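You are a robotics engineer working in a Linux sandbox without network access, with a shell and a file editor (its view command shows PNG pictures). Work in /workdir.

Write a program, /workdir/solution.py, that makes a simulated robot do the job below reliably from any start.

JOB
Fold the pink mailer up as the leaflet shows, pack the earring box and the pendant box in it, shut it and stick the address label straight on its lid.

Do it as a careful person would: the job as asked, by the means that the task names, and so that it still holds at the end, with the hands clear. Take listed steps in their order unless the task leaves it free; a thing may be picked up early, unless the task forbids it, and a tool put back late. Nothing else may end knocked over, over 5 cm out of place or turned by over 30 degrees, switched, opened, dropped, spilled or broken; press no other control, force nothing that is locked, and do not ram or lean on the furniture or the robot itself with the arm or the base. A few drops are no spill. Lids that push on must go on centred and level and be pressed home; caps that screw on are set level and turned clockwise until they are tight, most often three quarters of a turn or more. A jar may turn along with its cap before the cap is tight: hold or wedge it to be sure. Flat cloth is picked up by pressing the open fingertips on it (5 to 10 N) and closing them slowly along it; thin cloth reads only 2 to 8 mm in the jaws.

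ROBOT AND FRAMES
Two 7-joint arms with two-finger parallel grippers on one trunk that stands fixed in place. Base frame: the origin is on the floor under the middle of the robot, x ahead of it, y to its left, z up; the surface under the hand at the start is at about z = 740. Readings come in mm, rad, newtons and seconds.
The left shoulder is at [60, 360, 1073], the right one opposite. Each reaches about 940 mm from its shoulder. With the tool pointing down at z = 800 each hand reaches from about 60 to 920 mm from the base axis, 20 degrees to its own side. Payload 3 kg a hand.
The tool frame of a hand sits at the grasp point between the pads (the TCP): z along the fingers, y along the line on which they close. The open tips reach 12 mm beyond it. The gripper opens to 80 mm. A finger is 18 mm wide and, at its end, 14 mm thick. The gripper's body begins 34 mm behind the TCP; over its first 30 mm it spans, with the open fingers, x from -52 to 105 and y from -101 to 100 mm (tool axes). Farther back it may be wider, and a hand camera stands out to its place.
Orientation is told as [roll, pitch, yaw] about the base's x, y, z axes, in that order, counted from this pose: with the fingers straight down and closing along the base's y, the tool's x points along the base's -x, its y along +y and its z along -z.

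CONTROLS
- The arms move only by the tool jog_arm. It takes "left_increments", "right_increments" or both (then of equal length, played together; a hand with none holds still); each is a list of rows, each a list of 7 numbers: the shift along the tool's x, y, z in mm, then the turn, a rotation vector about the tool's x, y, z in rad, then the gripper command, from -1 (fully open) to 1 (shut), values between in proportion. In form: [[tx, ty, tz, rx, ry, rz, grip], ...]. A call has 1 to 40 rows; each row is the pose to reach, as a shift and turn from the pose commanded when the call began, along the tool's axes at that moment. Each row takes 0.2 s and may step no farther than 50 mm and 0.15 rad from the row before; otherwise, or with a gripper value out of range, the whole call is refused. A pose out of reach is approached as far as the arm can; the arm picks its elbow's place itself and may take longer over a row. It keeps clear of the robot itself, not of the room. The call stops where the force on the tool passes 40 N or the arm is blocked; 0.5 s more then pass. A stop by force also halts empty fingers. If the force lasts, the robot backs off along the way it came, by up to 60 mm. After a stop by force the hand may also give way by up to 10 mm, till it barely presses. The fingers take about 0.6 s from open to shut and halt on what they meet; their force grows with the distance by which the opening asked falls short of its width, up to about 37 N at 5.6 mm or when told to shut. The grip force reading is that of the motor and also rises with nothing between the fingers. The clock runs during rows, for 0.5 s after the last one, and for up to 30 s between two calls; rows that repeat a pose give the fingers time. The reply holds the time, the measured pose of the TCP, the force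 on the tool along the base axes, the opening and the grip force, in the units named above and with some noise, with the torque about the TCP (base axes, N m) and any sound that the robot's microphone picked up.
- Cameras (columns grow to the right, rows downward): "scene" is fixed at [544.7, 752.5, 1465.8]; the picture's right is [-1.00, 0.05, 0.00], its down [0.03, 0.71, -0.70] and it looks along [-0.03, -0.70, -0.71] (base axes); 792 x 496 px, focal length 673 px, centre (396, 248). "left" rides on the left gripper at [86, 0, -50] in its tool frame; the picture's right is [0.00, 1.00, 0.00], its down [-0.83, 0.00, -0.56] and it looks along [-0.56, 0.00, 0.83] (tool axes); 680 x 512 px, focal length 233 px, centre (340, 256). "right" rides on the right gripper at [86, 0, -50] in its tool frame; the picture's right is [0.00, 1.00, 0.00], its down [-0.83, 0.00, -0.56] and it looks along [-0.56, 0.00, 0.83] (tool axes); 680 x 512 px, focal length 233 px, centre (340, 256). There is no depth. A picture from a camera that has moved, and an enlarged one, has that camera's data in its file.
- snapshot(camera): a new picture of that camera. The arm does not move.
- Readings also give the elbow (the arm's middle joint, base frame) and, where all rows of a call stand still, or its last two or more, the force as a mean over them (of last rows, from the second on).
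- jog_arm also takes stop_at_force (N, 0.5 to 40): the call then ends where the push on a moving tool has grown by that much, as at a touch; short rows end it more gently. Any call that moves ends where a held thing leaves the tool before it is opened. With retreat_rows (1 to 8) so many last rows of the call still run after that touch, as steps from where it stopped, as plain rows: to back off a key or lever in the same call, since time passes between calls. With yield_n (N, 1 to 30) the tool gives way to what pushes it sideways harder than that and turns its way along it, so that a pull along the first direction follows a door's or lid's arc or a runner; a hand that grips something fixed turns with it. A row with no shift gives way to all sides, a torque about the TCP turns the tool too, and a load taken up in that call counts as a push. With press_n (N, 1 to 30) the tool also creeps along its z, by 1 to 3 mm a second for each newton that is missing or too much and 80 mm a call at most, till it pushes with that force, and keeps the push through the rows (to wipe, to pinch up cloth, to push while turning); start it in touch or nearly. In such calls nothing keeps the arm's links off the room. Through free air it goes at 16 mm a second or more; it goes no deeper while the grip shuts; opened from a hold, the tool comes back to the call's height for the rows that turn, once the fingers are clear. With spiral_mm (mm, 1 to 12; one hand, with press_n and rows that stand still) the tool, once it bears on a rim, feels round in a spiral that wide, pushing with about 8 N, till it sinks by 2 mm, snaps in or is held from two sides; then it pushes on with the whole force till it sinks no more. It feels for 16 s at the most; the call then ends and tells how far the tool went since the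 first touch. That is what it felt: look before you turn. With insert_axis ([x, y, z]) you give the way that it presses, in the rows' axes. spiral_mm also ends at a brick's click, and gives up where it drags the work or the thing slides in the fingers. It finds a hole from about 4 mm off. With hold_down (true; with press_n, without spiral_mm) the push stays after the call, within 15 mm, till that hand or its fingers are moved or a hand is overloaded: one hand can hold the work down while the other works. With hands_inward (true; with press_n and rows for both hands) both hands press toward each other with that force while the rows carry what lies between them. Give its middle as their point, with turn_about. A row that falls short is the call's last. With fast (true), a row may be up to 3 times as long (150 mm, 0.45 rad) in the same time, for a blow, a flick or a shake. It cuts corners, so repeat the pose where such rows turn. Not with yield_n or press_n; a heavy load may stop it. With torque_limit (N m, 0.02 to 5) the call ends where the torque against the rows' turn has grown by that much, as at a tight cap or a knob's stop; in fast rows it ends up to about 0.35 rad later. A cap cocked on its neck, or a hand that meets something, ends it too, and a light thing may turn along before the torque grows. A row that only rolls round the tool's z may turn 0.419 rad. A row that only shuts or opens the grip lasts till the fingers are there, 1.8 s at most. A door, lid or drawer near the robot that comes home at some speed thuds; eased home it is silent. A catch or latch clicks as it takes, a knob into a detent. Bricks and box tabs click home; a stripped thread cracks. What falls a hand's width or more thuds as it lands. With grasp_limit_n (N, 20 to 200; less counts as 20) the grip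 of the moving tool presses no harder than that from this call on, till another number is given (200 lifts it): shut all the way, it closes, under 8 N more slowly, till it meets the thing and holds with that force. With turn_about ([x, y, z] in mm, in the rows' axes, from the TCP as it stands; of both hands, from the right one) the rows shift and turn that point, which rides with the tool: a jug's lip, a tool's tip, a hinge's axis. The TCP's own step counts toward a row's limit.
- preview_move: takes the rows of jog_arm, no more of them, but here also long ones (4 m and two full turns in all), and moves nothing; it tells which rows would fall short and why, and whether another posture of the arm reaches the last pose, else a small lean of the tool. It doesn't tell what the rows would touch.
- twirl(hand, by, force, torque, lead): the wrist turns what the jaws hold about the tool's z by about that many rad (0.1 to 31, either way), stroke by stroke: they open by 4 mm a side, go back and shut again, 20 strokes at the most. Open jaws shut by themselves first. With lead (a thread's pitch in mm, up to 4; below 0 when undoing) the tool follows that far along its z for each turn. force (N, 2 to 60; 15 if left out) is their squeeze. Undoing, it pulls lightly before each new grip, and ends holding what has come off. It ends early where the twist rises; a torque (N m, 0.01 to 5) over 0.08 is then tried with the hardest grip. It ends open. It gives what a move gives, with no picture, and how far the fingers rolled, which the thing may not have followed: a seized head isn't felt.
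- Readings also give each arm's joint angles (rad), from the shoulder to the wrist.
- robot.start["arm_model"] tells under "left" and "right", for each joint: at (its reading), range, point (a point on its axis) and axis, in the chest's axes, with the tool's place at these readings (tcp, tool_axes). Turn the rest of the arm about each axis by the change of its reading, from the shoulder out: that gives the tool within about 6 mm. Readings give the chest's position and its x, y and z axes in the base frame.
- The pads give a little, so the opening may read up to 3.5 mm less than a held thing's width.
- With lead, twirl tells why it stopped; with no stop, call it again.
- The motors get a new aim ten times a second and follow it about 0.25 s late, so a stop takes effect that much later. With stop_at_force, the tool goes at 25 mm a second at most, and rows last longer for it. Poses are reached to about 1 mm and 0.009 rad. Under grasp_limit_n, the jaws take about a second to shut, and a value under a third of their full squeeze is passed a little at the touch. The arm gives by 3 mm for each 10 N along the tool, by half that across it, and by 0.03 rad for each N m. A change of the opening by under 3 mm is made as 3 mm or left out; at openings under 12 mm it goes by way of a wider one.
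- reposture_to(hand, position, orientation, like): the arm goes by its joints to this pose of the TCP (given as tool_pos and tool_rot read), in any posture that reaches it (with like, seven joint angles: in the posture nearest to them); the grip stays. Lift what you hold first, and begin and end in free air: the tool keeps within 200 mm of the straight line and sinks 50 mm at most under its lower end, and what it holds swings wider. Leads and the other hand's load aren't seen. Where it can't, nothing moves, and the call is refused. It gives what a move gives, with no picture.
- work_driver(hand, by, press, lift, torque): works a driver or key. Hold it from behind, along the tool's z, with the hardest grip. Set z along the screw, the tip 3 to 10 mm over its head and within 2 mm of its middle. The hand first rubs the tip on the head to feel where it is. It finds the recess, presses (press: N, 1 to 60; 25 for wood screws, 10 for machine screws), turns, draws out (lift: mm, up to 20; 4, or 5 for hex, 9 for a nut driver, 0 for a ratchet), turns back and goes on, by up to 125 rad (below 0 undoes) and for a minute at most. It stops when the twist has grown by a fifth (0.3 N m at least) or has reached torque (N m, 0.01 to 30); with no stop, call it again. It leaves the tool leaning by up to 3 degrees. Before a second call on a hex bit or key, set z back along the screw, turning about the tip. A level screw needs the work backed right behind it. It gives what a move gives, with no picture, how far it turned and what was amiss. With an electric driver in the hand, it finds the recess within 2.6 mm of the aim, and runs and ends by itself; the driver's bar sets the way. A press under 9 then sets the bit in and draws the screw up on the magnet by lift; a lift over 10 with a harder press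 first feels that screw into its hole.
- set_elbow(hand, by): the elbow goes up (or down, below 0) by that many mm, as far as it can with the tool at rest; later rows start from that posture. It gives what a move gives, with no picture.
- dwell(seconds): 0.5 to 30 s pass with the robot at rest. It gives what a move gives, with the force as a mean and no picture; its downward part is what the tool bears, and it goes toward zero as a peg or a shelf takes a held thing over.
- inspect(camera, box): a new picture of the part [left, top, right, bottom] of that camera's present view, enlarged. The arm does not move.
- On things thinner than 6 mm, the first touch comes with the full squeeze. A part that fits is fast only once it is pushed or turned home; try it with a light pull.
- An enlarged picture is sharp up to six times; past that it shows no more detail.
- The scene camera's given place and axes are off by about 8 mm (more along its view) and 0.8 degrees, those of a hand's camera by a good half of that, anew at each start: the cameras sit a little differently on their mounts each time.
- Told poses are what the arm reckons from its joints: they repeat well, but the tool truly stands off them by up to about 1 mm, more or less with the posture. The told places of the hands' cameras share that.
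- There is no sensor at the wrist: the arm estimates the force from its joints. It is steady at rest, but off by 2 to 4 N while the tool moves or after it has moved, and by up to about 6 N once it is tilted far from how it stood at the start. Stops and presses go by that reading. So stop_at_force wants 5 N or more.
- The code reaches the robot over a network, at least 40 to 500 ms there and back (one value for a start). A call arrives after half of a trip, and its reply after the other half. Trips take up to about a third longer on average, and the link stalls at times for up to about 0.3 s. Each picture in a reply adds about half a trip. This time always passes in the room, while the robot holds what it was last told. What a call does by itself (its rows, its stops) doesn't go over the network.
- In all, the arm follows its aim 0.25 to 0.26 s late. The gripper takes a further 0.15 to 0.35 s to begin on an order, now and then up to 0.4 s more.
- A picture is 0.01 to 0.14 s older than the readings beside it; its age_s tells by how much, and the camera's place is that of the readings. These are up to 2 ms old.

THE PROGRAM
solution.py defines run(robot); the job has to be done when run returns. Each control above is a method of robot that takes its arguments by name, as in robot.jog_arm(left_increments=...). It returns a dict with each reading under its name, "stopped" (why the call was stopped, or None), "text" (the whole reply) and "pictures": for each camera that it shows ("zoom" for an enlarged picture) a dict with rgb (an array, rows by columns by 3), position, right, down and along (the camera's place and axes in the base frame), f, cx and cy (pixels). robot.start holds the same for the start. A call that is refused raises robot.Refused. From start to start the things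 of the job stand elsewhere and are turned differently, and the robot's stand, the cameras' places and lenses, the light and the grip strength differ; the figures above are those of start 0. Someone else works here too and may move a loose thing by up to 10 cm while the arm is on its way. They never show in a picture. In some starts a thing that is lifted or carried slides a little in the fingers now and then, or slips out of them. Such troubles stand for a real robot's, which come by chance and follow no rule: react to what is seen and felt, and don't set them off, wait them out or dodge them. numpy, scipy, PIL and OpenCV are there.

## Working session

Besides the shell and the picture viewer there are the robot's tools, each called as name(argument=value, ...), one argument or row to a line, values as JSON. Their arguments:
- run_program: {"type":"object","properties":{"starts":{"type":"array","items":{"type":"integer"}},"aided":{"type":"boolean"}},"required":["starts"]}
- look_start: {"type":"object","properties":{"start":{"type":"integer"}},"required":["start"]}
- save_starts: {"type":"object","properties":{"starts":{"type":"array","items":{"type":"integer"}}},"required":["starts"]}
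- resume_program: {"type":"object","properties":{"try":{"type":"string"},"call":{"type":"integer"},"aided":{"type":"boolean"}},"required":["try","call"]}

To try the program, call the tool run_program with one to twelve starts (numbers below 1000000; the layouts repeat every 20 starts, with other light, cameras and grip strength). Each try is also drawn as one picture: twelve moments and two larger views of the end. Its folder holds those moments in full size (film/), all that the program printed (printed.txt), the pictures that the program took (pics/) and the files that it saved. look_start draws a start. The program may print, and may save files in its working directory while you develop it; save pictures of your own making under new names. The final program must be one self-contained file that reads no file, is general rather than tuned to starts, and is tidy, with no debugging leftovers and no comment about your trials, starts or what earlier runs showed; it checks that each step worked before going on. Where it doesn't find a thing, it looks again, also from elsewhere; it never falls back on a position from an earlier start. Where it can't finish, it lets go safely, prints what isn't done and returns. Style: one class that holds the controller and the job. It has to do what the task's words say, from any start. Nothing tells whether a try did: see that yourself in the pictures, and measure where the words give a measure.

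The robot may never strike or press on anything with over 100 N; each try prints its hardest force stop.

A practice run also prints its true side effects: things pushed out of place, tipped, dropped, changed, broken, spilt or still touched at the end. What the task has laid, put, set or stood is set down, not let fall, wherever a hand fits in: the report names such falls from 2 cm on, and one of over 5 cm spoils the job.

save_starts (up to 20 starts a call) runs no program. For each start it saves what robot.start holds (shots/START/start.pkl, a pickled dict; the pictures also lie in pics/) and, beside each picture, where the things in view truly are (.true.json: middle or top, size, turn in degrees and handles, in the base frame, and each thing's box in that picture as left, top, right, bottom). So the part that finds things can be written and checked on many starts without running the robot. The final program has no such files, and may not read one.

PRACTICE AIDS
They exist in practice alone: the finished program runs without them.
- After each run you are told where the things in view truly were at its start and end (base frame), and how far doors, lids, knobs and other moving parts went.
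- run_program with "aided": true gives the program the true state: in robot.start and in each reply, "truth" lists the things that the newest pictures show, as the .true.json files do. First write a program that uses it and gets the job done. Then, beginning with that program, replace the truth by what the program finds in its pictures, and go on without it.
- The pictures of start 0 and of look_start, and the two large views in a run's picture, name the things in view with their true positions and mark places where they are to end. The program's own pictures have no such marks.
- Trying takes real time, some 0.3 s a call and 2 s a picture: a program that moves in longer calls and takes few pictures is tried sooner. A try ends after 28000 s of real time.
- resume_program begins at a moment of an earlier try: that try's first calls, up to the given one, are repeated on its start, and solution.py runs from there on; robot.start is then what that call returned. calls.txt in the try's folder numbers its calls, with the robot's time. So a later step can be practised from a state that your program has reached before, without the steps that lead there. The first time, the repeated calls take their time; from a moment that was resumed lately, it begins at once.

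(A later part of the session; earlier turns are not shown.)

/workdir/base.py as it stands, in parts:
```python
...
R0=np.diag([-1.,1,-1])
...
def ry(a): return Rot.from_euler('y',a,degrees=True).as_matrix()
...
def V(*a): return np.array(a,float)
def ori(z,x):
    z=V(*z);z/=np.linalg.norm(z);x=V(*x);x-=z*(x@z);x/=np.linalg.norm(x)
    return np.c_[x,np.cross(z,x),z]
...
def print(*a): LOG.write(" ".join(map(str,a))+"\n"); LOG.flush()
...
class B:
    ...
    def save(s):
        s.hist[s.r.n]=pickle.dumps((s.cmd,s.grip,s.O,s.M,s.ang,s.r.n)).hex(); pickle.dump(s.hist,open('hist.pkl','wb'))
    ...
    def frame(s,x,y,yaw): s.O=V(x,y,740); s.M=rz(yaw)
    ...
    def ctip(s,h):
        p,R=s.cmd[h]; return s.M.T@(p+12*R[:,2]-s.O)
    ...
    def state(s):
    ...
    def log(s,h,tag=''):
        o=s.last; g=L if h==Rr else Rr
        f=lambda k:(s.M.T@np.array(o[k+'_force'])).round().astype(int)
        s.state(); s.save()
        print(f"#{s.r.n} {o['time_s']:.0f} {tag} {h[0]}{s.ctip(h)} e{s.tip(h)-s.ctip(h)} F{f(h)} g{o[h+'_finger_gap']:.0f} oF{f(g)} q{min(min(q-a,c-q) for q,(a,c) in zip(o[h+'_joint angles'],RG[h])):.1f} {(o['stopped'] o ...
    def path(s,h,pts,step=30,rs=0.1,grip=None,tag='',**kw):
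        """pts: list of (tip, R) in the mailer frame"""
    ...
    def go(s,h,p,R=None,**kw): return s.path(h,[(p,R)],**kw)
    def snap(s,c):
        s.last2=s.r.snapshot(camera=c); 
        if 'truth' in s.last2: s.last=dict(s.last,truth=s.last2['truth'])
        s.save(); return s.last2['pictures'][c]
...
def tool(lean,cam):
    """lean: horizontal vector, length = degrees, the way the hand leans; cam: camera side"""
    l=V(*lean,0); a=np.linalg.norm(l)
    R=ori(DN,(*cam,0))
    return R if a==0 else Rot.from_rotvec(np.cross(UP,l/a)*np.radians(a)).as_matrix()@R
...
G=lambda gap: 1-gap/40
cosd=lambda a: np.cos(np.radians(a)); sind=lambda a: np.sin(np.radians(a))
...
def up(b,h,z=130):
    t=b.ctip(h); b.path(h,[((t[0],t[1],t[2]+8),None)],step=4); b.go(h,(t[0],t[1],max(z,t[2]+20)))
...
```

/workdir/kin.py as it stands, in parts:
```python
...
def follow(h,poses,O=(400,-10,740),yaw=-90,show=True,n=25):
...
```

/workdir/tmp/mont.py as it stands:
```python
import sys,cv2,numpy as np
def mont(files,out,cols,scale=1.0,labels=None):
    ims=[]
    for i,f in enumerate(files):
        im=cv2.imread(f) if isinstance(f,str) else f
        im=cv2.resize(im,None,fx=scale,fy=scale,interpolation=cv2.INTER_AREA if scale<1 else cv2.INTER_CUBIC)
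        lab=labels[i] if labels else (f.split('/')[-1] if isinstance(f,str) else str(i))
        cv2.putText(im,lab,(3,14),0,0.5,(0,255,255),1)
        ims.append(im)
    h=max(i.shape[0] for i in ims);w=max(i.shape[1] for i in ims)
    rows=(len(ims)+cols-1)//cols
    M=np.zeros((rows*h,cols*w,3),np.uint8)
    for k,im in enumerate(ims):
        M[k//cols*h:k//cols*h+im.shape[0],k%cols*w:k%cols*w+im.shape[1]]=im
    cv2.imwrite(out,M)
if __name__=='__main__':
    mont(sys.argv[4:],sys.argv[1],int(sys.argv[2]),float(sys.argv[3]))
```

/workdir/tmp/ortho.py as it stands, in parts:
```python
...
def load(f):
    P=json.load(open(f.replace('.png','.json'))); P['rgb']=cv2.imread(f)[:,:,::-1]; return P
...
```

```bash
cd /workdir; python3 tmp/mont.py tmp/m.png 3 0.8 runs/048*/pics/{399,411,415,422}_left.png runs/048*/pics/423_scene.png; ls tmp | head -80 | tr '\n' ' '; python3 -c "
import json
for n in range(20):
    d=json.load(open(f'shots/{n}/pics/000_scene.true.json')); d=d['things'] if isinstance(d,dict) else d
    T={t['name']:t for t in d}
    print(n,[ (T[k]['centre'][:2],T[k]['yaw']) if k in T else None for k in ('pink mailer','label feeder','address label','order board','earring box','pendant box')])
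"
```

```text
hand.py lay.png lay.py m.png mont.py o.png ortho.py 0 [([499.0, -15.0], -111.0), ([543.0, -313.0], -115.0), ([504.0, -295.0], -115.0), ([543.0, 315.0], -101.0), ([484.0, 326.0], -101.0), ([592.0, 306.0], -101.0)]
1 [([489.0, -33.0], -53.0), ([560.0, -333.0], -108.0), ([519.0, -320.0], -108.0), ([540.0, 289.0], -89.0), ([480.0, 288.0], -89.0), ([590.0, 290.0], -89.0)]
2 [([476.0, -40.0], -73.0), ([585.0, -311.0], -65.0), ([546.0, -328.0], -65.0), ([549.0, 324.0], -98.0), ([490.0, 332.0], -98.0), ([599.0, 317.0], -98.0)]
3 [([493.0, -17.0], -85.0), ([567.0, -289.0], -62.0), ([529.0, -309.0], -62.0), ([561.0, 338.0], -72.0), ([504.0, 319.0], -72.0), ([609.0, 353.0], -72.0)]
4 [([515.0, -1.0], -78.0), ([601.0, -325.0], -112.0), ([561.0, -309.0], -112.0), ([566.0, 283.0], -105.0), ([508.0, 299.0], -105.0), ([614.0, 269.0], -105.0)]
5 [([474.0, -27.0], -89.0), ([603.0, -299.0], -59.0), ([566.0, -322.0], -59.0), ([545.0, 289.0], -100.0), ([486.0, 299.0], -100.0), ([594.0, 280.0], -100.0)]
6 [([486.0, 5.0], -65.0), ([529.0, -311.0], -79.0), ([487.0, -319.0], -79.0), ([546.0, 332.0], -66.0), ([491.0, 308.0], -66.0), ([591.0, 353.0], -66.0)]
7 [([491.0, -16.0], -67.0), ([578.0, -302.0], -74.0), ([536.0, -314.0], -74.0), ([562.0, 298.0], -89.0), ([502.0, 297.0], -89.0), ([612.0, 299.0], -89.0)]
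8 [([494.0, 24.0], -63.0), ([605.0, -304.0], -84.0), ([563.0, -308.0], -84.0), ([561.0, 330.0], -112.0), ([506.0, 353.0], -112.0), ([608.0, 311.0], -112.0)]
9 [([504.0, 39.0], -77.0), ([533.0, -314.0], -68.0), ([493.0, -330.0], -68.0), ([547.0, 338.0], -87.0), ([487.0, 335.0], -87.0), ([597.0, 341.0], -87.0)]
10 [([487.0, -14.0], -85.0), ([566.0, -303.0], -103.0), ([524.0, -294.0], -103.0), ([564.0, 319.0], -78.0), ([505.0, 306.0], -78.0), ([613.0, 329.0], -78.0)]
11 [([511.0, 27.0], -109.0), ([582.0, -333.0], -75.0), ([540.0, -343.0], -75.0), ([513.0, 329.0], -75.0), ([455.0, 313.0], -75.0), ([561.0, 342.0], -75.0)]
12 [([473.0, -28.0], -69.0), ([597.0, -294.0], -65.0), ([558.0, -312.0], -65.0), ([589.0, 328.0], -114.0), ([534.0, 352.0], -114.0), ([635.0, 307.0], -114.0)]
13 [([505.0, 15.0], -96.0), ([541.0, -310.0], -61.0), ([504.0, -331.0], -61.0), ([583.0, 338.0], -100.0), ([524.0, 349.0], -100.0), ([632.0, 329.0], -100.0)]
14 [([511.0, -32.0], -104.0), ([581.0, -313.0], -99.0), ([538.0, -306.0], -99.0), ([553.0, 337.0], -103.0), ([495.0, 351.0], -103.0), ([602.0, 326.0], -103.0)]
15 [([510.0, -30.0], -100.0), ([601.0, -322.0], -105.0), ([560.0, -311.0], -105.0), None, ([483.0, 325.0], -99.0), ([592.0, 309.0], -99.0)]
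16 [([473.0, -6.0], -65.0), None, ([543.0, -299.0], -102.0), ([549.0, 334.0], -86.0), ([489.0, 330.0], -86.0), ([599.0, 338.0], -86.0)]
17 [([478.0, -8.0], -93.0), ([573.0, -323.0], -87.0), ([530.0, -325.0], -87.0), ([559.0, 320.0], -87.0), ([499.0, 317.0], -87.0), ([609.0, 323.0], -87.0)]
18 [([510.0, 23.0], -113.0), None, ([517.0, -332.0], -77.0), ([564.0, 330.0], -97.0), ([504.0, 337.0], -97.0), ([614.0, 324.0], -97.0)]
19 [([487.0, 14.0], -93.0), ([553.0, -301.0], -103.0), ([512.0, -291.0], -103.0), ([551.0, 315.0], -78.0), ([492.0, 302.0], -78.0), ([600.0, 325.0], -78.0)]
```

View /workdir/tmp/m.png

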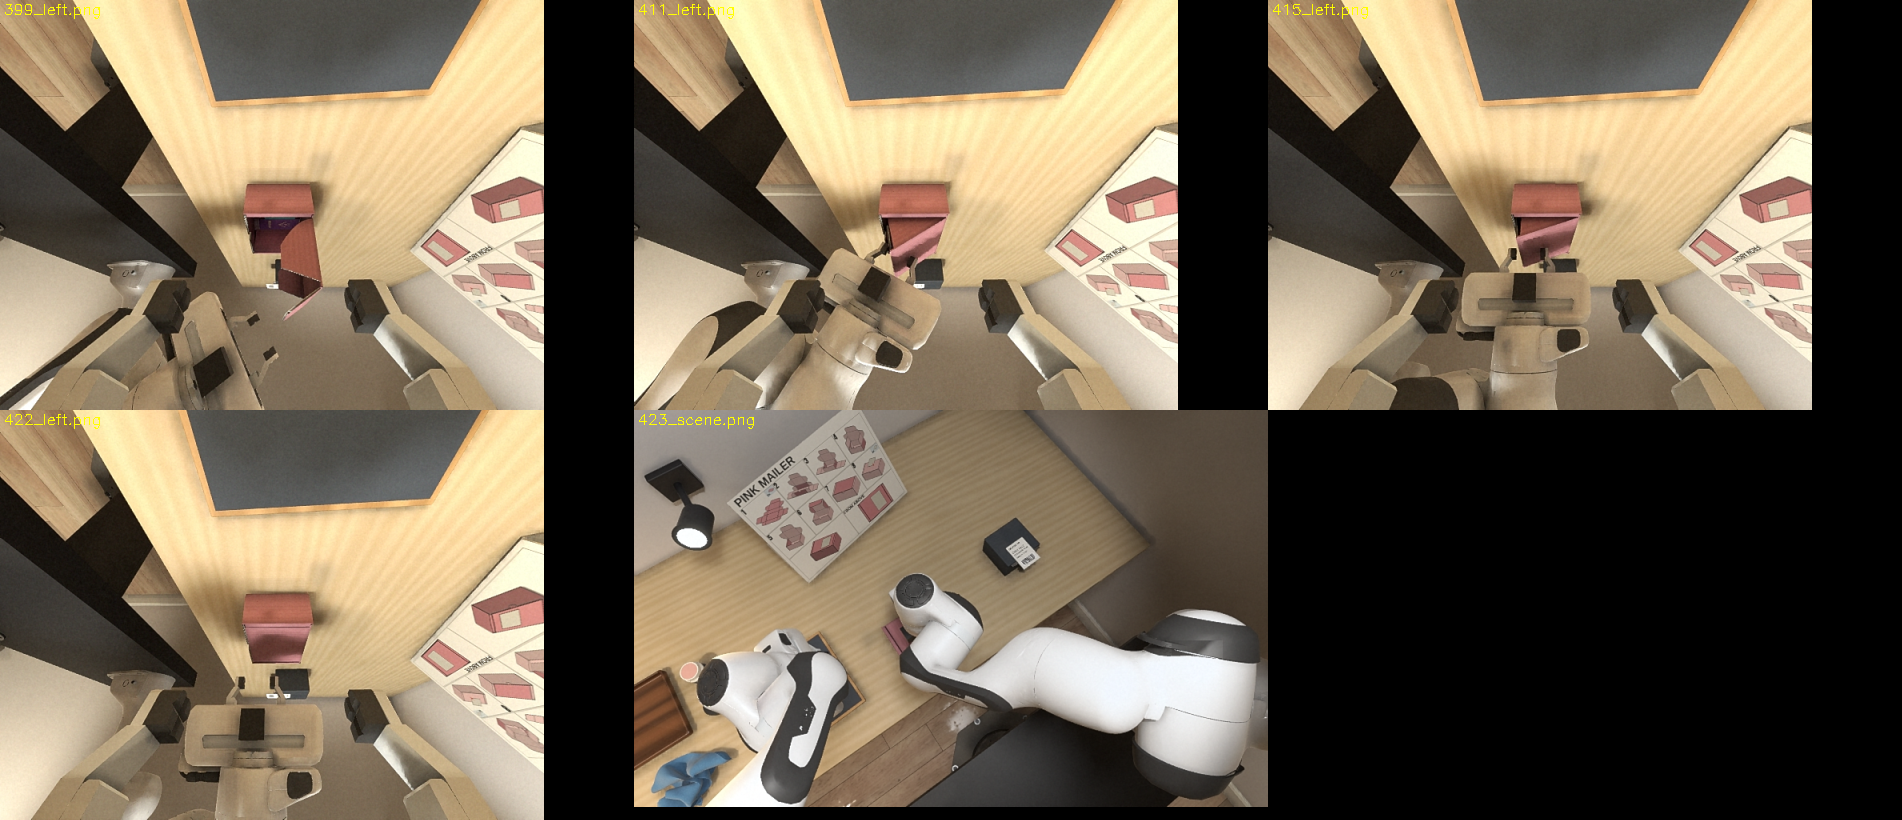

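```bash
cd /workdir && cat > /tmp/x.py <<'E'
def run(robot):
    b=B(robot); b.frame(0,0,0)
    R=ori((0.94,0,-0.34),(0,0,1))
    R=ry(-10)@ry(0)@np.diag([-1.,1,-1])
    b.go(Rr,(640,-60,290),ry(-15)@R0)
    b.snap(Rr)
    o=robot.inspect(camera='right',box=[170,200,510,456])
E
./mk; python3 - <<'E'
import cv2,numpy as np
ims=[]
for n in range(20):
    im=cv2.imread(f'/workdir/shots/{n}/pics/000_scene.png'); im=cv2.resize(im,None,fx=.5,fy=.5,interpolation=cv2.INTER_AREA); cv2.putText(im,str(n),(5,20),0,.7,(0,255,255),2); ims.append(im)
cv2.imwrite('/workdir/tmp/m.png',np.vstack([np.hstack(ims[i:i+5]) for i in range(0,20,5)]))
E
```

```text
(no output)
```

View /workdir/tmp/m.png

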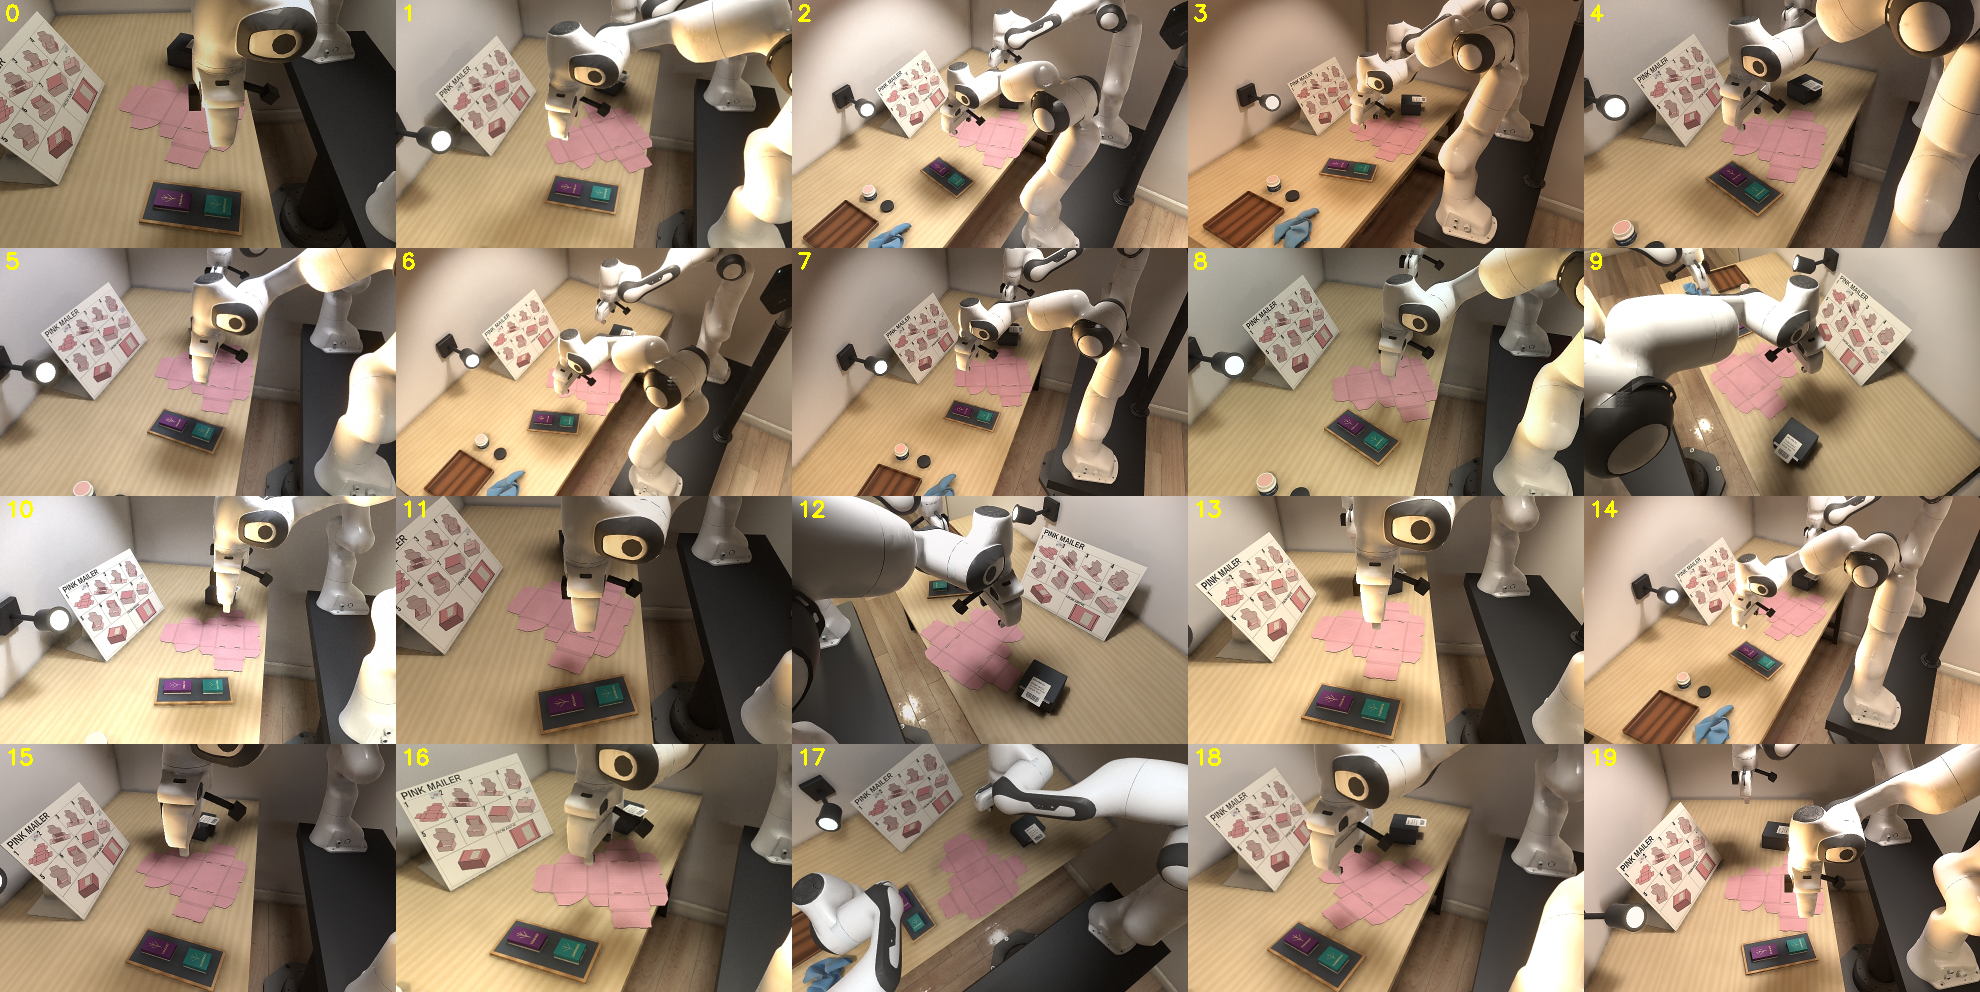

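```bash
cd /workdir && python3 - <<'E'
import cv2,numpy as np
P={0:(88,95),1:(520-396,95),4:(1695-1584,90),5:(128,348-248),8:(1320-1188,340-248),9:(1855-1584,355-248),10:(143,610-496),11:(480-396,590-496),12:(1083-792,617-496),13:(1297-1188,602-496),15:(110,853-744),16:(525-396,835-744),17:(925-792,823-744),18:(1303-1188,840-744),19:(1708-1584,868-744),14:(1728-1584,593-496)}
ims=[]
for n,(x,y) in P.items():
    im=cv2.imread(f'/workdir/shots/{n}/pics/000_scene.png'); im=cv2.getRectSubPix(im,(90,90),(2*x,2*y)); im=cv2.resize(im,None,fx=2.6,fy=2.6,interpolation=cv2.INTER_CUBIC); cv2.putText(im,str(n),(5,20),0,.7,(0,255,255),2); ims.append(im)
cv2.imwrite('/workdir/tmp/m.png',np.vstack([np.hstack(ims[i:i+8]) for i in range(0,16,8)]))
E
grep -l inspect runs/*/solution.py | head; ls runs/00[1-4]*/pics | head -40 | tr '\n' ' '
```

```text
runs/002_start17/solution.py
runs/003_start17/solution.py
runs/004_start17/solution.py
runs/014_start17/solution.py
runs/002_start17/pics: 000_left.json 000_left.png 000_right.json 000_right.png 000_scene.json 000_scene.png 002_right.json 002_right.png 004_right.json 004_right.png 005_zoom.json 005_zoom.png 006_zoom.json 006_zoom.png 007_zoom.json 007_zoom.png 008_zoom.json 008_zoom.png 009_zoom.json 009_zoom.png 012_right.json 012_right.png 013_zoom.json 013_zoom.png 015_right.json 015_right.png 016_zoom.json 016_zoom.png 017_scene.json 017_scene.png  runs/003_start17/pics: 000_left.json 000_left.png 000_right.json 000_right.png 000_scene.json 000_scene.png 003_right.json 
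```

View /workdir/tmp/m.png

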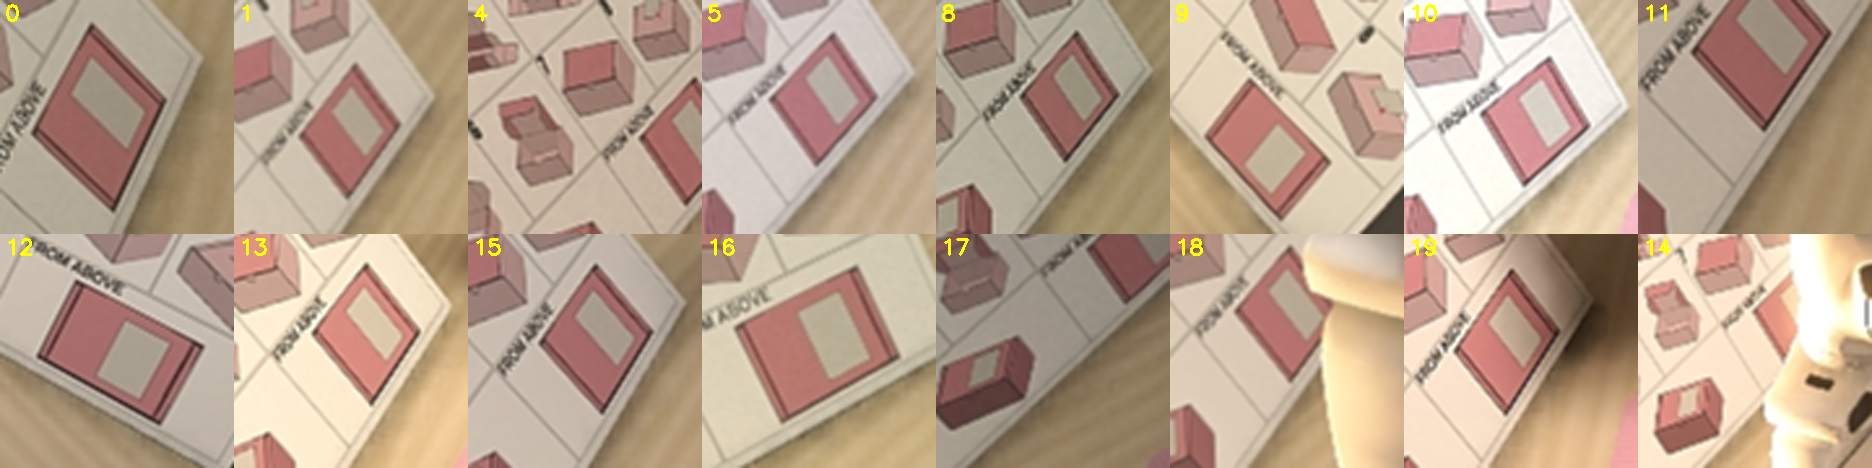

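```bash
cd /workdir && python3 tmp/mont.py tmp/m.png 3 0.8 runs/002*/pics/00{5,6,7,8,9}_zoom.png runs/002*/pics/016_zoom.png
```

```text
(no output)
```

View /workdir/tmp/m.png

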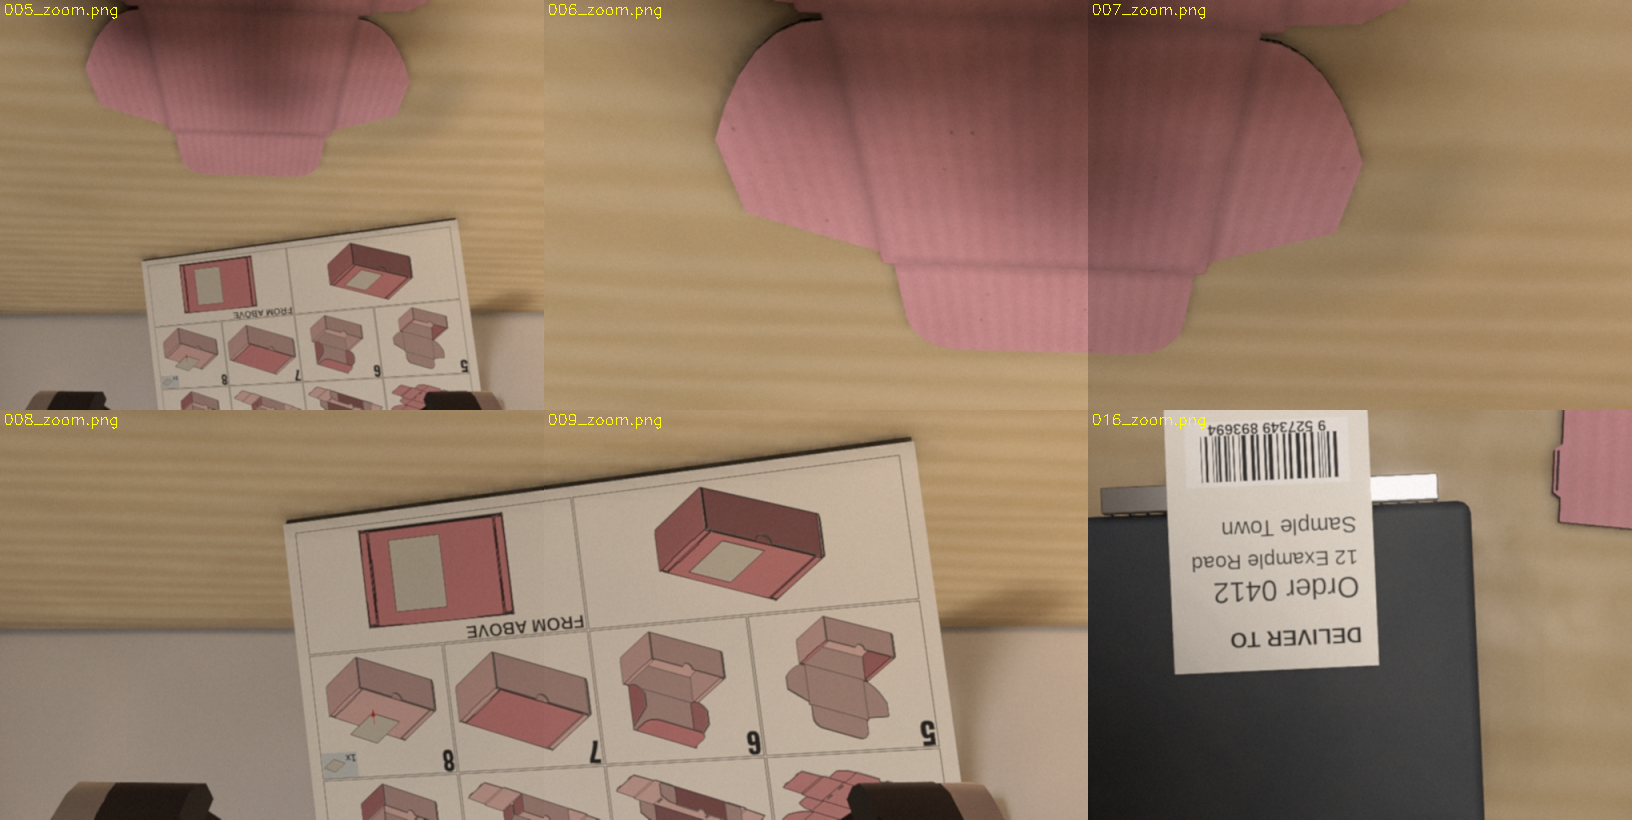

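```bash
cd /workdir && python3 - <<'E'
import cv2,numpy as np,json
im=cv2.imread('runs/002_start17/pics/008_zoom.png')
src=np.float32([(359,531),(502,513),(514,613),(370,628)]); src=(src-[0,410])/0.8
dst=np.float32([(169,112),(0,112),(0,0),(169,0)])*4+60
o=cv2.warpPerspective(im,cv2.getPerspectiveTransform(src.astype('f'),dst),(169*4+120,112*4+120),flags=cv2.INTER_CUBIC)
m=(o[...,1].astype(int)>o[...,2]*.8); m[:75]=0;m[-75:]=0;m[:,:110]=0;m[:,-110:]=0
ys,xs=np.nonzero(m); print((np.percentile(xs,[.5,99.5])-60)/4-84.5,56-(np.percentile(ys,[.5,99.5])-60)/4)
cv2.imwrite('tmp/m.png',o)
E
cat start0/pics/000_scene.json; ls start0 start0/pics; grep -o '"name": "[^"]*"' -h shots/*/pics/*.true.json | sort | uniq -c; grep -h -A12 'goal' shots/0/pics/*.true.json | head -40
```

```text
[-8.25 50.5 ] [ 39.75 -40.75]
{"position": [544.7, 752.5, 1465.8], "right": [-0.9989, 0.0465, 0.0], "down": [0.033, 0.7088, -0.7046], "along": [-0.0327, -0.7038, -0.7096], "f": 672.6, "cx": 396.0, "cy": 248.0, "age_s": 0.126}start0:
pics

start0/pics:
000_left.json
000_left.png
000_right.json
000_right.png
000_scene.json
000_scene.png
     60 "name": "address label"
      3 "name": "black jar lid"
     60 "name": "earring box"
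     54 "name": "label feeder"
     57 "name": "order board"
     60 "name": "pendant box"
     39 "name": "pink mailer back wall"
     12 "name": "pink mailer front wall"
     60 "name": "pink mailer inside"
     30 "name": "pink mailer left back ear"
     21 "name": "pink mailer left front ear"
     48 "name": "pink mailer left inner wall"
     18 "name": "pink mailer left lid wing"
     27 "name": "pink mailer left outer wall"
     48 "name": "pink mailer left wall top"
     18 "name": "pink mailer lid"
     51 "name": "pink mailer right back ear"
     30 "name": "pink mailer right front ear"
     57 "name": "pink mailer right inner wall"
     42 "name": "pink mailer right lid wing"
     45 "name": "pink mailer right outer wall"
     54 "name": "pink mailer right wall top"
      6 "name": "pink mailer tuck flap"
     60 "name": "pink mailer"
```

View /workdir/tmp/m.png

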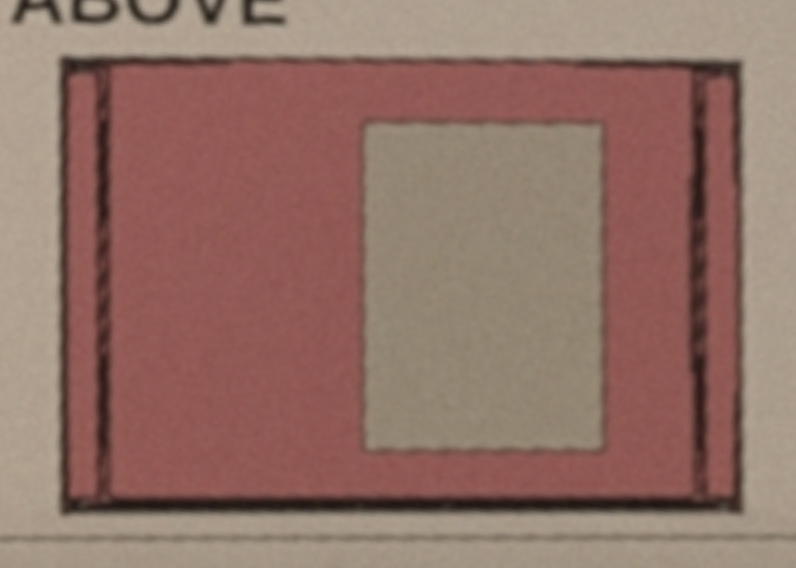

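View /workdir/runs/048_start17/film.png

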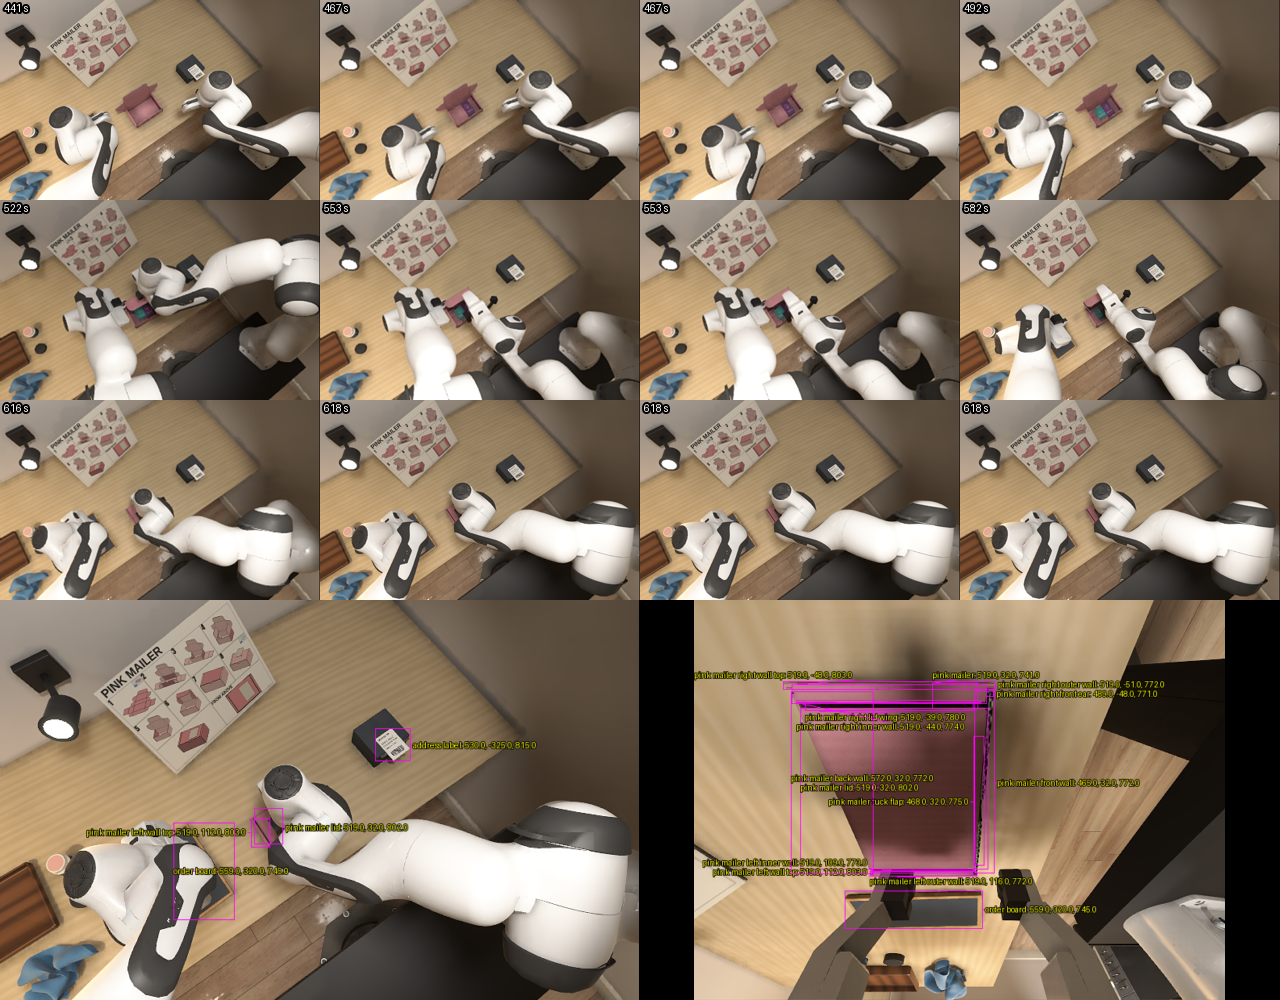

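```bash
cd /workdir; cat > /tmp/k.py <<'E'
from geo import *
import json
Ls=[]
for n in range(20):
    d=json.load(open(f'shots/{n}/pics/000_scene.true.json')); d=d['things'] if isinstance(d,dict) else d
    t=[t for t in d if t['name']=='address label'][0]; Ls.append((t['centre'][0],t['centre'][1],t['yaw']))
for cam in (1,-1):
  for tau in (32,45,55):
    out=[]
    for x,y,yaw in [Ls[i] for i in (0,1,3,5,6,9,17,19)]+[(520,10,-90)]:
        d=V(0,-cosd(tau),sind(tau)); R=ori(-d,(cam,0,0)); p=V(0,-28,75)
        out.append(min(follow(Rr,[(p+d*50,R),(p,R),(p+V(0,0,50),R)],(x,y,740),yaw,show=False)))
    print(cam,tau,np.round(out,2))
d=V(0,-cosd(40),sind(40)); follow(Rr,[(V(0,-28,75),ori(-d,(-1,0,0)))],(487,-319,740),-79)
follow(Rr,[(V(0,-28,75),ori(-d,(1,0,0)))],(487,-319,740),-79)
E
./k
```

```text
1 32 [ 0.21  0.18 -0.85 -0.03 -1.02 -0.06 -0.24  0.17  0.64]
1 45 [ 0.26  0.27 -0.66 -0.5  -0.67 -0.86 -0.21  0.26  0.68]
1 55 [ 0.3   0.34 -0.36 -0.23 -0.27 -0.51  0.2   0.34  0.7 ]
-1 32 [ 0.21  0.18  0.21  0.33 -1.04  0.09 -0.57  0.17  0.64]
-1 45 [ 0.26  0.27  0.31  0.41 -0.68  0.2  -0.57  0.26  0.68]
-1 55 [ 0.3   0.34  0.38  0.46 -0.26  0.29 -0.17  0.34  0.7 ]
0 [-0.37  0.54  0.31  3.04 -0.12 -0.58  1.29] err 0.828 margin 0.00 j4 yaw -79
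0 [-0.31  0.53  0.25  3.04 -0.13 -0.58 -1.81] err 0.833 margin 0.00 j4 yaw 101
```

```bash
cd /workdir && cat > /tmp/k.py <<'E'
from geo import *
import json
Ls=[]
for n in range(20):
    d=json.load(open(f'shots/{n}/pics/000_scene.true.json')); d=d['things'] if isinstance(d,dict) else d
    t=[t for t in d if t['name']=='address label'][0]; Ls.append((t['centre'][0],t['centre'][1],t['yaw']))
for h,bs in ((Rr,(-50,-30,30,50)),(L,(0,-30,-50))):
 for be in bs:
  for cam in (1,-1):
    out=[]; tau=40
    for x,y,yaw in [Ls[i] for i in (0,1,3,5,6,9,11,17,19)]+[(520,10,-90)]:
        q=V(0,-cosd(tau),sind(tau)); d=q*cosd(be)+V(sind(be),0,0); R=ori(-d,cam*(V(cosd(be),0,0)-q*sind(be))); p=V(0,-28,75)
        out.append(min(follow(h,[(p+d*50,R),(p,R),(p+V(0,0,50),R)],(x,y,740),yaw,show=False,n=20)))
    print(h,be,cam,np.round(out,2),'camz %.0f'%(p+R@V(114,0,-63))[2])
E
./k
```

```text
right -50 1 [0.72 0.63 0.24 0.31 0.28 0.18 0.34 0.45 0.61 0.92] camz 157
right -50 -1 [ 0.72  0.64 -1.86 -1.8   0.28  0.18  0.34  0.44  0.61  0.89] camz 45
right -30 1 [ 0.48  0.43  0.11 -0.02  0.13  0.09  0.24  0.28  0.41  0.97] camz 147
right -30 -1 [ 0.48  0.43 -2.11 -0.41  0.13 -2.16  0.24  0.28  0.41  0.97] camz 73
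right 30 1 [-1.05 -0.54 -0.31 -0.21 -0.37 -0.37 -0.28 -0.34 -0.54 -0.68] camz 73
right 30 -1 [-1.12  0.07  0.45  0.59  0.19  0.32  0.39  0.26  0.1  -0.04] camz 147
right 50 1 [-0.37 -0.28 -0.03  0.08 -0.27 -0.14 -0.12 -0.23 -0.29  0.05] camz 45
right 50 -1 [-0.99  0.21  0.65  0.81  0.37  0.51  0.58  0.42  0.21  0.19] camz 157
left 0 1 [ 0.35  0.01 -0.08 -0.2   0.6  -0.05 -0.04 -0.53 -0.05 -1.25] camz 115
left 0 -1 [ 0.87  0.77 -0.08 -0.2   0.59 -0.05 -0.06  0.6   0.83  0.61] camz 115
left -30 1 [ 0.19 -0.06  0.69  0.56 -1.6  -0.57 -0.4   0.27 -0.13 -0.22] camz 147
left -30 -1 [ 0.29  0.    0.68  0.56  0.8   0.7   0.65  0.32 -0.06 -0.02] camz 73
left -50 1 [ 0.65  0.42 -1.54 -0.17  0.05  0.   -0.11 -0.08  0.21  0.23] camz 157
left -50 -1 [ 0.17  0.28  0.63  0.64  0.05  0.24  0.05 -0.05  0.16  0.07] camz 45
```

```bash
cd /workdir && cat >> base.py <<'E'
def lab(tau,be,p,out=0):
    q=V(0,-cosd(tau),sind(tau)); d=q*cosd(be)+V(sind(be),0,0)
    return V(*p)+d*out,ori(-d,-np.sign(be)*(V(cosd(be),0,0)-q*sind(be)))
def zoom(b,cam,P,w):
    pic=b.snap(cam); d=V(*P)-pic['position']; z=d@pic['along']; x=pic['cx']+pic['f']*(d@pic['right'])/z; y=pic['cy']+pic['f']*(d@pic['down'])/z; k=pic['f']*w/z
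    H,W=pic['rgb'].shape[:2]; b.r.inspect(camera=cam,box=[int(max(0,x-k)),int(max(0,y-k*.75)),int(min(W,x+k)),int(min(H,y+k*.75))]); b.save()
E
cat > /tmp/x.py <<'E'
def run(robot):
    b=B(robot); D=tool((0,0),(0,-1)); h=Rr
    b.go(Rr,(0,-35,90),grip=1); b.go(Rr,(0,-35,67),step=8); b.go(Rr,(0,-35,57),step=1,tag='press'); up(b,Rr,200); b.snap(Rr); b.log(Rr)
    b.go(Rr,(250,0,260),D); b.go(L,(-200,0,250),D)
    b.snap('scene'); b.state(); t=b.th['address label']; b.frame(t['centre'][0],t['centre'][1],t['yaw']); P=V(*t['centre'])
    p,R=lab(40,-50,(-8,-24,82),70)
    b.go(Rr,p+V(0,0,60),R,grip=G(40)); b.go(Rr,p+V(0,-25,-20)); zoom(b,Rr,P,90); print(b.last['right_joint angles'])
    b.go(Rr,p+V(0,0,-8)); b.go(Rr,lab(40,-50,(-8,-24,82))[0],step=8,tag='in'); zoom(b,Rr,P,70); zoom(b,'scene',P,90)
    b.path(Rr,[(b.ctip(Rr),None)]*2,grip=1,tag='pinch'); zoom(b,Rr,P,70); zoom(b,'scene',P,90); print(b.th['address label'])
    for k in range(4):
        b.go(Rr,b.ctip(Rr)+V(0,2,14),step=2,tag='peel'); zoom(b,Rr,P,70); zoom(b,'scene',P,90);  b.state(); print(b.th['address label'])
E
./mk 48 370
```

```text
(no output)
```

resume_program(
  try="048_start17",
  call=370,
  aided=true,
)

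```text
start 17: the program ran to its end; ended at 655 s after 44 calls; force stops 0; side effects: order label is still touched; picture: runs/049_start17/film.png
truly, at the start (base frame, mm): pink mailer middle [478.0, -8.0, 741.0], turned -93.0 degrees; earring box middle [499.0, 317.0, 760.0], turned -87.0 degrees; pink mailer inside top [482.0, -8.0, 743.0], turned -93.0 degrees; pendant box middle [609.0, 323.0, 760.0], turned -87.0 degrees; address label middle [530.0, -325.0, 815.0], turned -87.0 degrees; order board middle [559.0, 320.0, 745.0], turned -87.0 degrees; label feeder middle [573.0, -323.0, 777.0], turned -87.0 degrees; pink mailer right lid wing middle [642.0, -110.0, 741.0], turned to 0.0 degrees (shut 90.0, open 0.0); pink mailer right back ear middle [557.0, -115.0, 741.0], turned to 0.0 degrees (shut 90.0, open 0.0); pink mailer left inner wall middle [486.0, 173.0, 741.0], turned to 0.0 degrees (shut 90.0, open 0.0); pink mailer right inner wall middle [470.0, -189.0, 741.0], turned to 0.0 degrees (shut 90.0, open 0.0); pink mailer right wall top middle [472.0, -156.0, 741.0], turned to 0.0 degrees (shut 90.0, open 0.0); pink mailer right outer wall middle [473.0, -122.0, 741.0], turned to -0.0 degrees (shut 90.0, open 0.0); pink mailer lid middle [645.0, -15.0, 741.0], turned to -0.0 degrees (shut 90.0, open 0.0); pink mailer left wall top middle [485.0, 140.0, 741.0], turned to 0.0 degrees (shut 90.0, open 0.0); pink mailer back wall middle [563.0, -12.0, 741.0], turned to -0.0 degrees (shut 90.0, open 0.0)
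truly, at the end (base frame, mm): address label middle [531.0, -325.0, 860.0], turned -87.0 degrees; label feeder middle [573.0, -323.0, 777.0], turned -87.0 degrees; pink mailer left wall top middle [519.0, 113.0, 803.0], turned to 84.0 degrees (shut 90.0, open 0.0); pink mailer left outer wall middle [519.0, 116.0, 772.0], turned to 89.6 degrees (shut 90.0, open 0.0); pink mailer left lid wing middle [520.0, 103.0, 778.0], turned to 93.2 degrees (shut 90.0, open 0.0); pink mailer left inner wall middle [519.0, 109.0, 773.0], turned to 95.3 degrees (shut 90.0, open 0.0); pink mailer right wall top middle [519.0, -48.0, 803.0], turned to 79.8 degrees (shut 90.0, open 0.0); order board middle [559.0, 320.0, 745.0], turned -87.0 degrees; pink mailer right outer wall middle [519.0, -51.0, 772.0], turned to 89.6 degrees (shut 90.0, open 0.0); pink mailer lid middle [520.0, 32.0, 800.0], turned to 91.5 degrees (shut 90.0, open 0.0); pink mailer right inner wall middle [519.0, -44.0, 774.0], turned to 99.4 degrees (shut 90.0, open 0.0); pink mailer back wall middle [573.0, 33.0, 772.0], turned to 91.0 degrees (shut 90.0, open 0.0); pink mailer front wall middle [465.0, 32.0, 772.0], turned to 89.3 degrees (shut 90.0, open 0.0)
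truly, parts that move: pink mailer right lid wing turns from 90 (shut) to 0 (open) degrees: 0 at the start, 0 to 91.4 on the way, 91.3 at the end; pink mailer right back ear turns from 90 (shut) to 0 (open) degrees: 0 at the start, 0 to 0 on the way, 0 at the end; pink mailer left inner wall turns from 90 (shut) to 0 (open) degrees: 0 at the start, 0 to 95.3 on the way, 95.3 at the end; pink mailer right inner wall turns from 90 (shut) to 0 (open) degrees: 0 at the start, 0 to 99.4 on the way, 99.4 at the end; pink mailer right wall top turns from 90 (shut) to 0 (open) degrees: 0 at the start, 0 to 79.8 on the way, 79.8 at the end; pink mailer right outer wall turns from 90 (shut) to 0 (open) degrees: -0 at the start, -0 to 89.6 on the way, 89.6 at the end; pink mailer lid turns from 90 (shut) to 0 (open) degrees: -0 at the start, -3 to 91.5 on the way, 91.5 at the end; pink mailer left wall top turns from 90 (shut) to 0 (open) degrees: 0 at the start, 0 to 84 on the way, 84 at the end
```

```bash
cd /workdir && ./lg2 ; python3 tmp/mont.py tmp/m.png 5 0.55 runs/049*/pics/*zoom.png
```

```text
/workdir/runs/049_start17/
#371 619 r[ -0. -35. 90.] e[ 0.2 -0.3 -0.3] F[1 1 0] g0 oF[ 0 -1 2] q0.5 M=519,32,741,-90,0 l=89 llw=93 rlw=91 tf=90
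#372 620 r[ -0. -35. 67.] e[ 1.1 -0.1 -0.7] F[0 1 0] g0 oF[ 0 -1 2] q0.5 M=519,32,741,-90,0 l=89 llw=93 rlw=91 tf=90
#373 623 press r[ -0. -35. 57.] e[0.6 0.2 3.5] F[ 1 -3 7] g0 oF[ 0 -1 2] q0.5 M=519,32,741,-90,0 l=92 llw=93 rlw=91 tf=88
#374 624 r[ -0. -35. 65.] e[ 0.8 -0. -0.5] F[0 1 0] g0 oF[ 0 -1 2] q0.5 M=519,32,741,-90,0 l=92 llw=93 rlw=91 tf=88
#375 626 r[ -0. -35. 200.] e[ 0.6 -0. 0.6] F[0 1 0] g0 oF[0 2 2] q0.7 M=519,32,741,-90,0 l=92 llw=93 rlw=91 tf=88
#376 626 r[ -0. -35. 200.] e[ 0.6 -0. 0.6] F[0 1 0] g0 oF[0 2 2] q0.7 M=519,32,741,-90,0 l=92 llw=93 rlw=91 tf=88
#377 630 r[250. -0. 260.] e[ 1.3 -0.4 -0.1] F[0 2 0] g0 oF[ 0 -2 2] q0.7 M=519,32,741,-90,0 l=92 llw=93 rlw=91
#378 634 l[-200. 0. 250.] e[-0.1 -0.2 -0.3] F[ 1 -3 1] g80 oF[0 1 0] q0.6 M=519,32,741,-90,0 l=92 llw=93 rlw=91
#380 638 r[-61.6 -58.5 170.9] e[ 1.2 -0.8 0.4] F[-3 1 0] g40 oF[ 1 -3 2] q0.3 M=519,32,741,-90,0 l=92 llw=93 rlw=91 tf=88
#381 639 r[-61.6 -83.5 90.9] e[ 0.8 -0.5 0.1] F[-2 1 0] g40 oF[ 0 -3 2] q0.3 M=519,32,741,-90,0 l=92 llw=93 rlw=91 tf=88
[-0.967, -1.204, 2.016, 2.737, 0.124, 0.363, -0.248]
#384 640 r[-61.6 -58.5 102.9] e[ 1. -0.9 -0.3] F[-2 1 0] g40 oF[ 2 -5 2] q0.3 l=92 llw=93
#385 642 in r[ -8. -24. 82.] e[ 0.8 -0.4 -0.4] F[-3 0 1] g40 oF[ 2 -3 1] q0.4 l=92 llw=93
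#390 644 pinch r[ -8. -24. 82.] e[1. 0.2 0.9] F[-2 2 5] g0 oF[ 1 -2 1] q0.4 l=92 llw=93
{'name': 'address label', 'centre': [529.0, -325.0, 827.0], 'size': [60.0, 80.0, 0.0], 'yaw': -87.0, 'tilt': 28, 'foot_top_z': [815.0, 840.0]}
#395 647 peel r[ -8. -22. 96.] e[ 0.3 -0.2 0. ] F[-2 0 -1] g0 oF[ 1 -3 1] q0.4 l=92 llw=93
{'name': 'address label', 'centre': [533.0, -325.0, 830.0], 'size': [60.0, 80.0, 0.0], 'yaw': -87.0, 'tilt': 20, 'foot_top_z': [815.0, 846.0]}
#400 649 peel r[ -8. -20. 110.] e[ 0.6 -0.6 0.1] F[-2 0 0] g0 oF[ 1 -2 1] q0.4 l=92 llw=93
{'name': 'address label', 'centre': [532.0, -325.0, 837.0], 'size': [60.0, 80.0, 0.0], 'yaw': -87.0, 'tilt': 33, 'foot_top_z': [815.0, 860.0]}
#405 652 peel r[ -8. -18. 124.] e[ 0.6 -0.3 0.1] F[-3 0 0] g0 oF[ 0 -3 0] q0.3 l=92 llw=93
{'name': 'address label', 'centre': [530.0, -325.0, 846.0], 'size': [60.0, 80.0, 0.0], 'yaw': -87.0, 'tilt': 44, 'foot_top_z': [818.0, 874.0]}
#410 655 peel r[ -8. -16. 138.] e[ 0.6 -0.8 0. ] F[-2 1 -1] g0 oF[ 0 -3 0] q0.3 l=92 llw=93
{'name': 'address label', 'centre': [531.0, -325.0, 860.0], 'size': [60.0, 80.0, 0.0], 'yaw': -87.0, 'tilt': 44, 'foot_top_z': [832.0, 888.0]}
```

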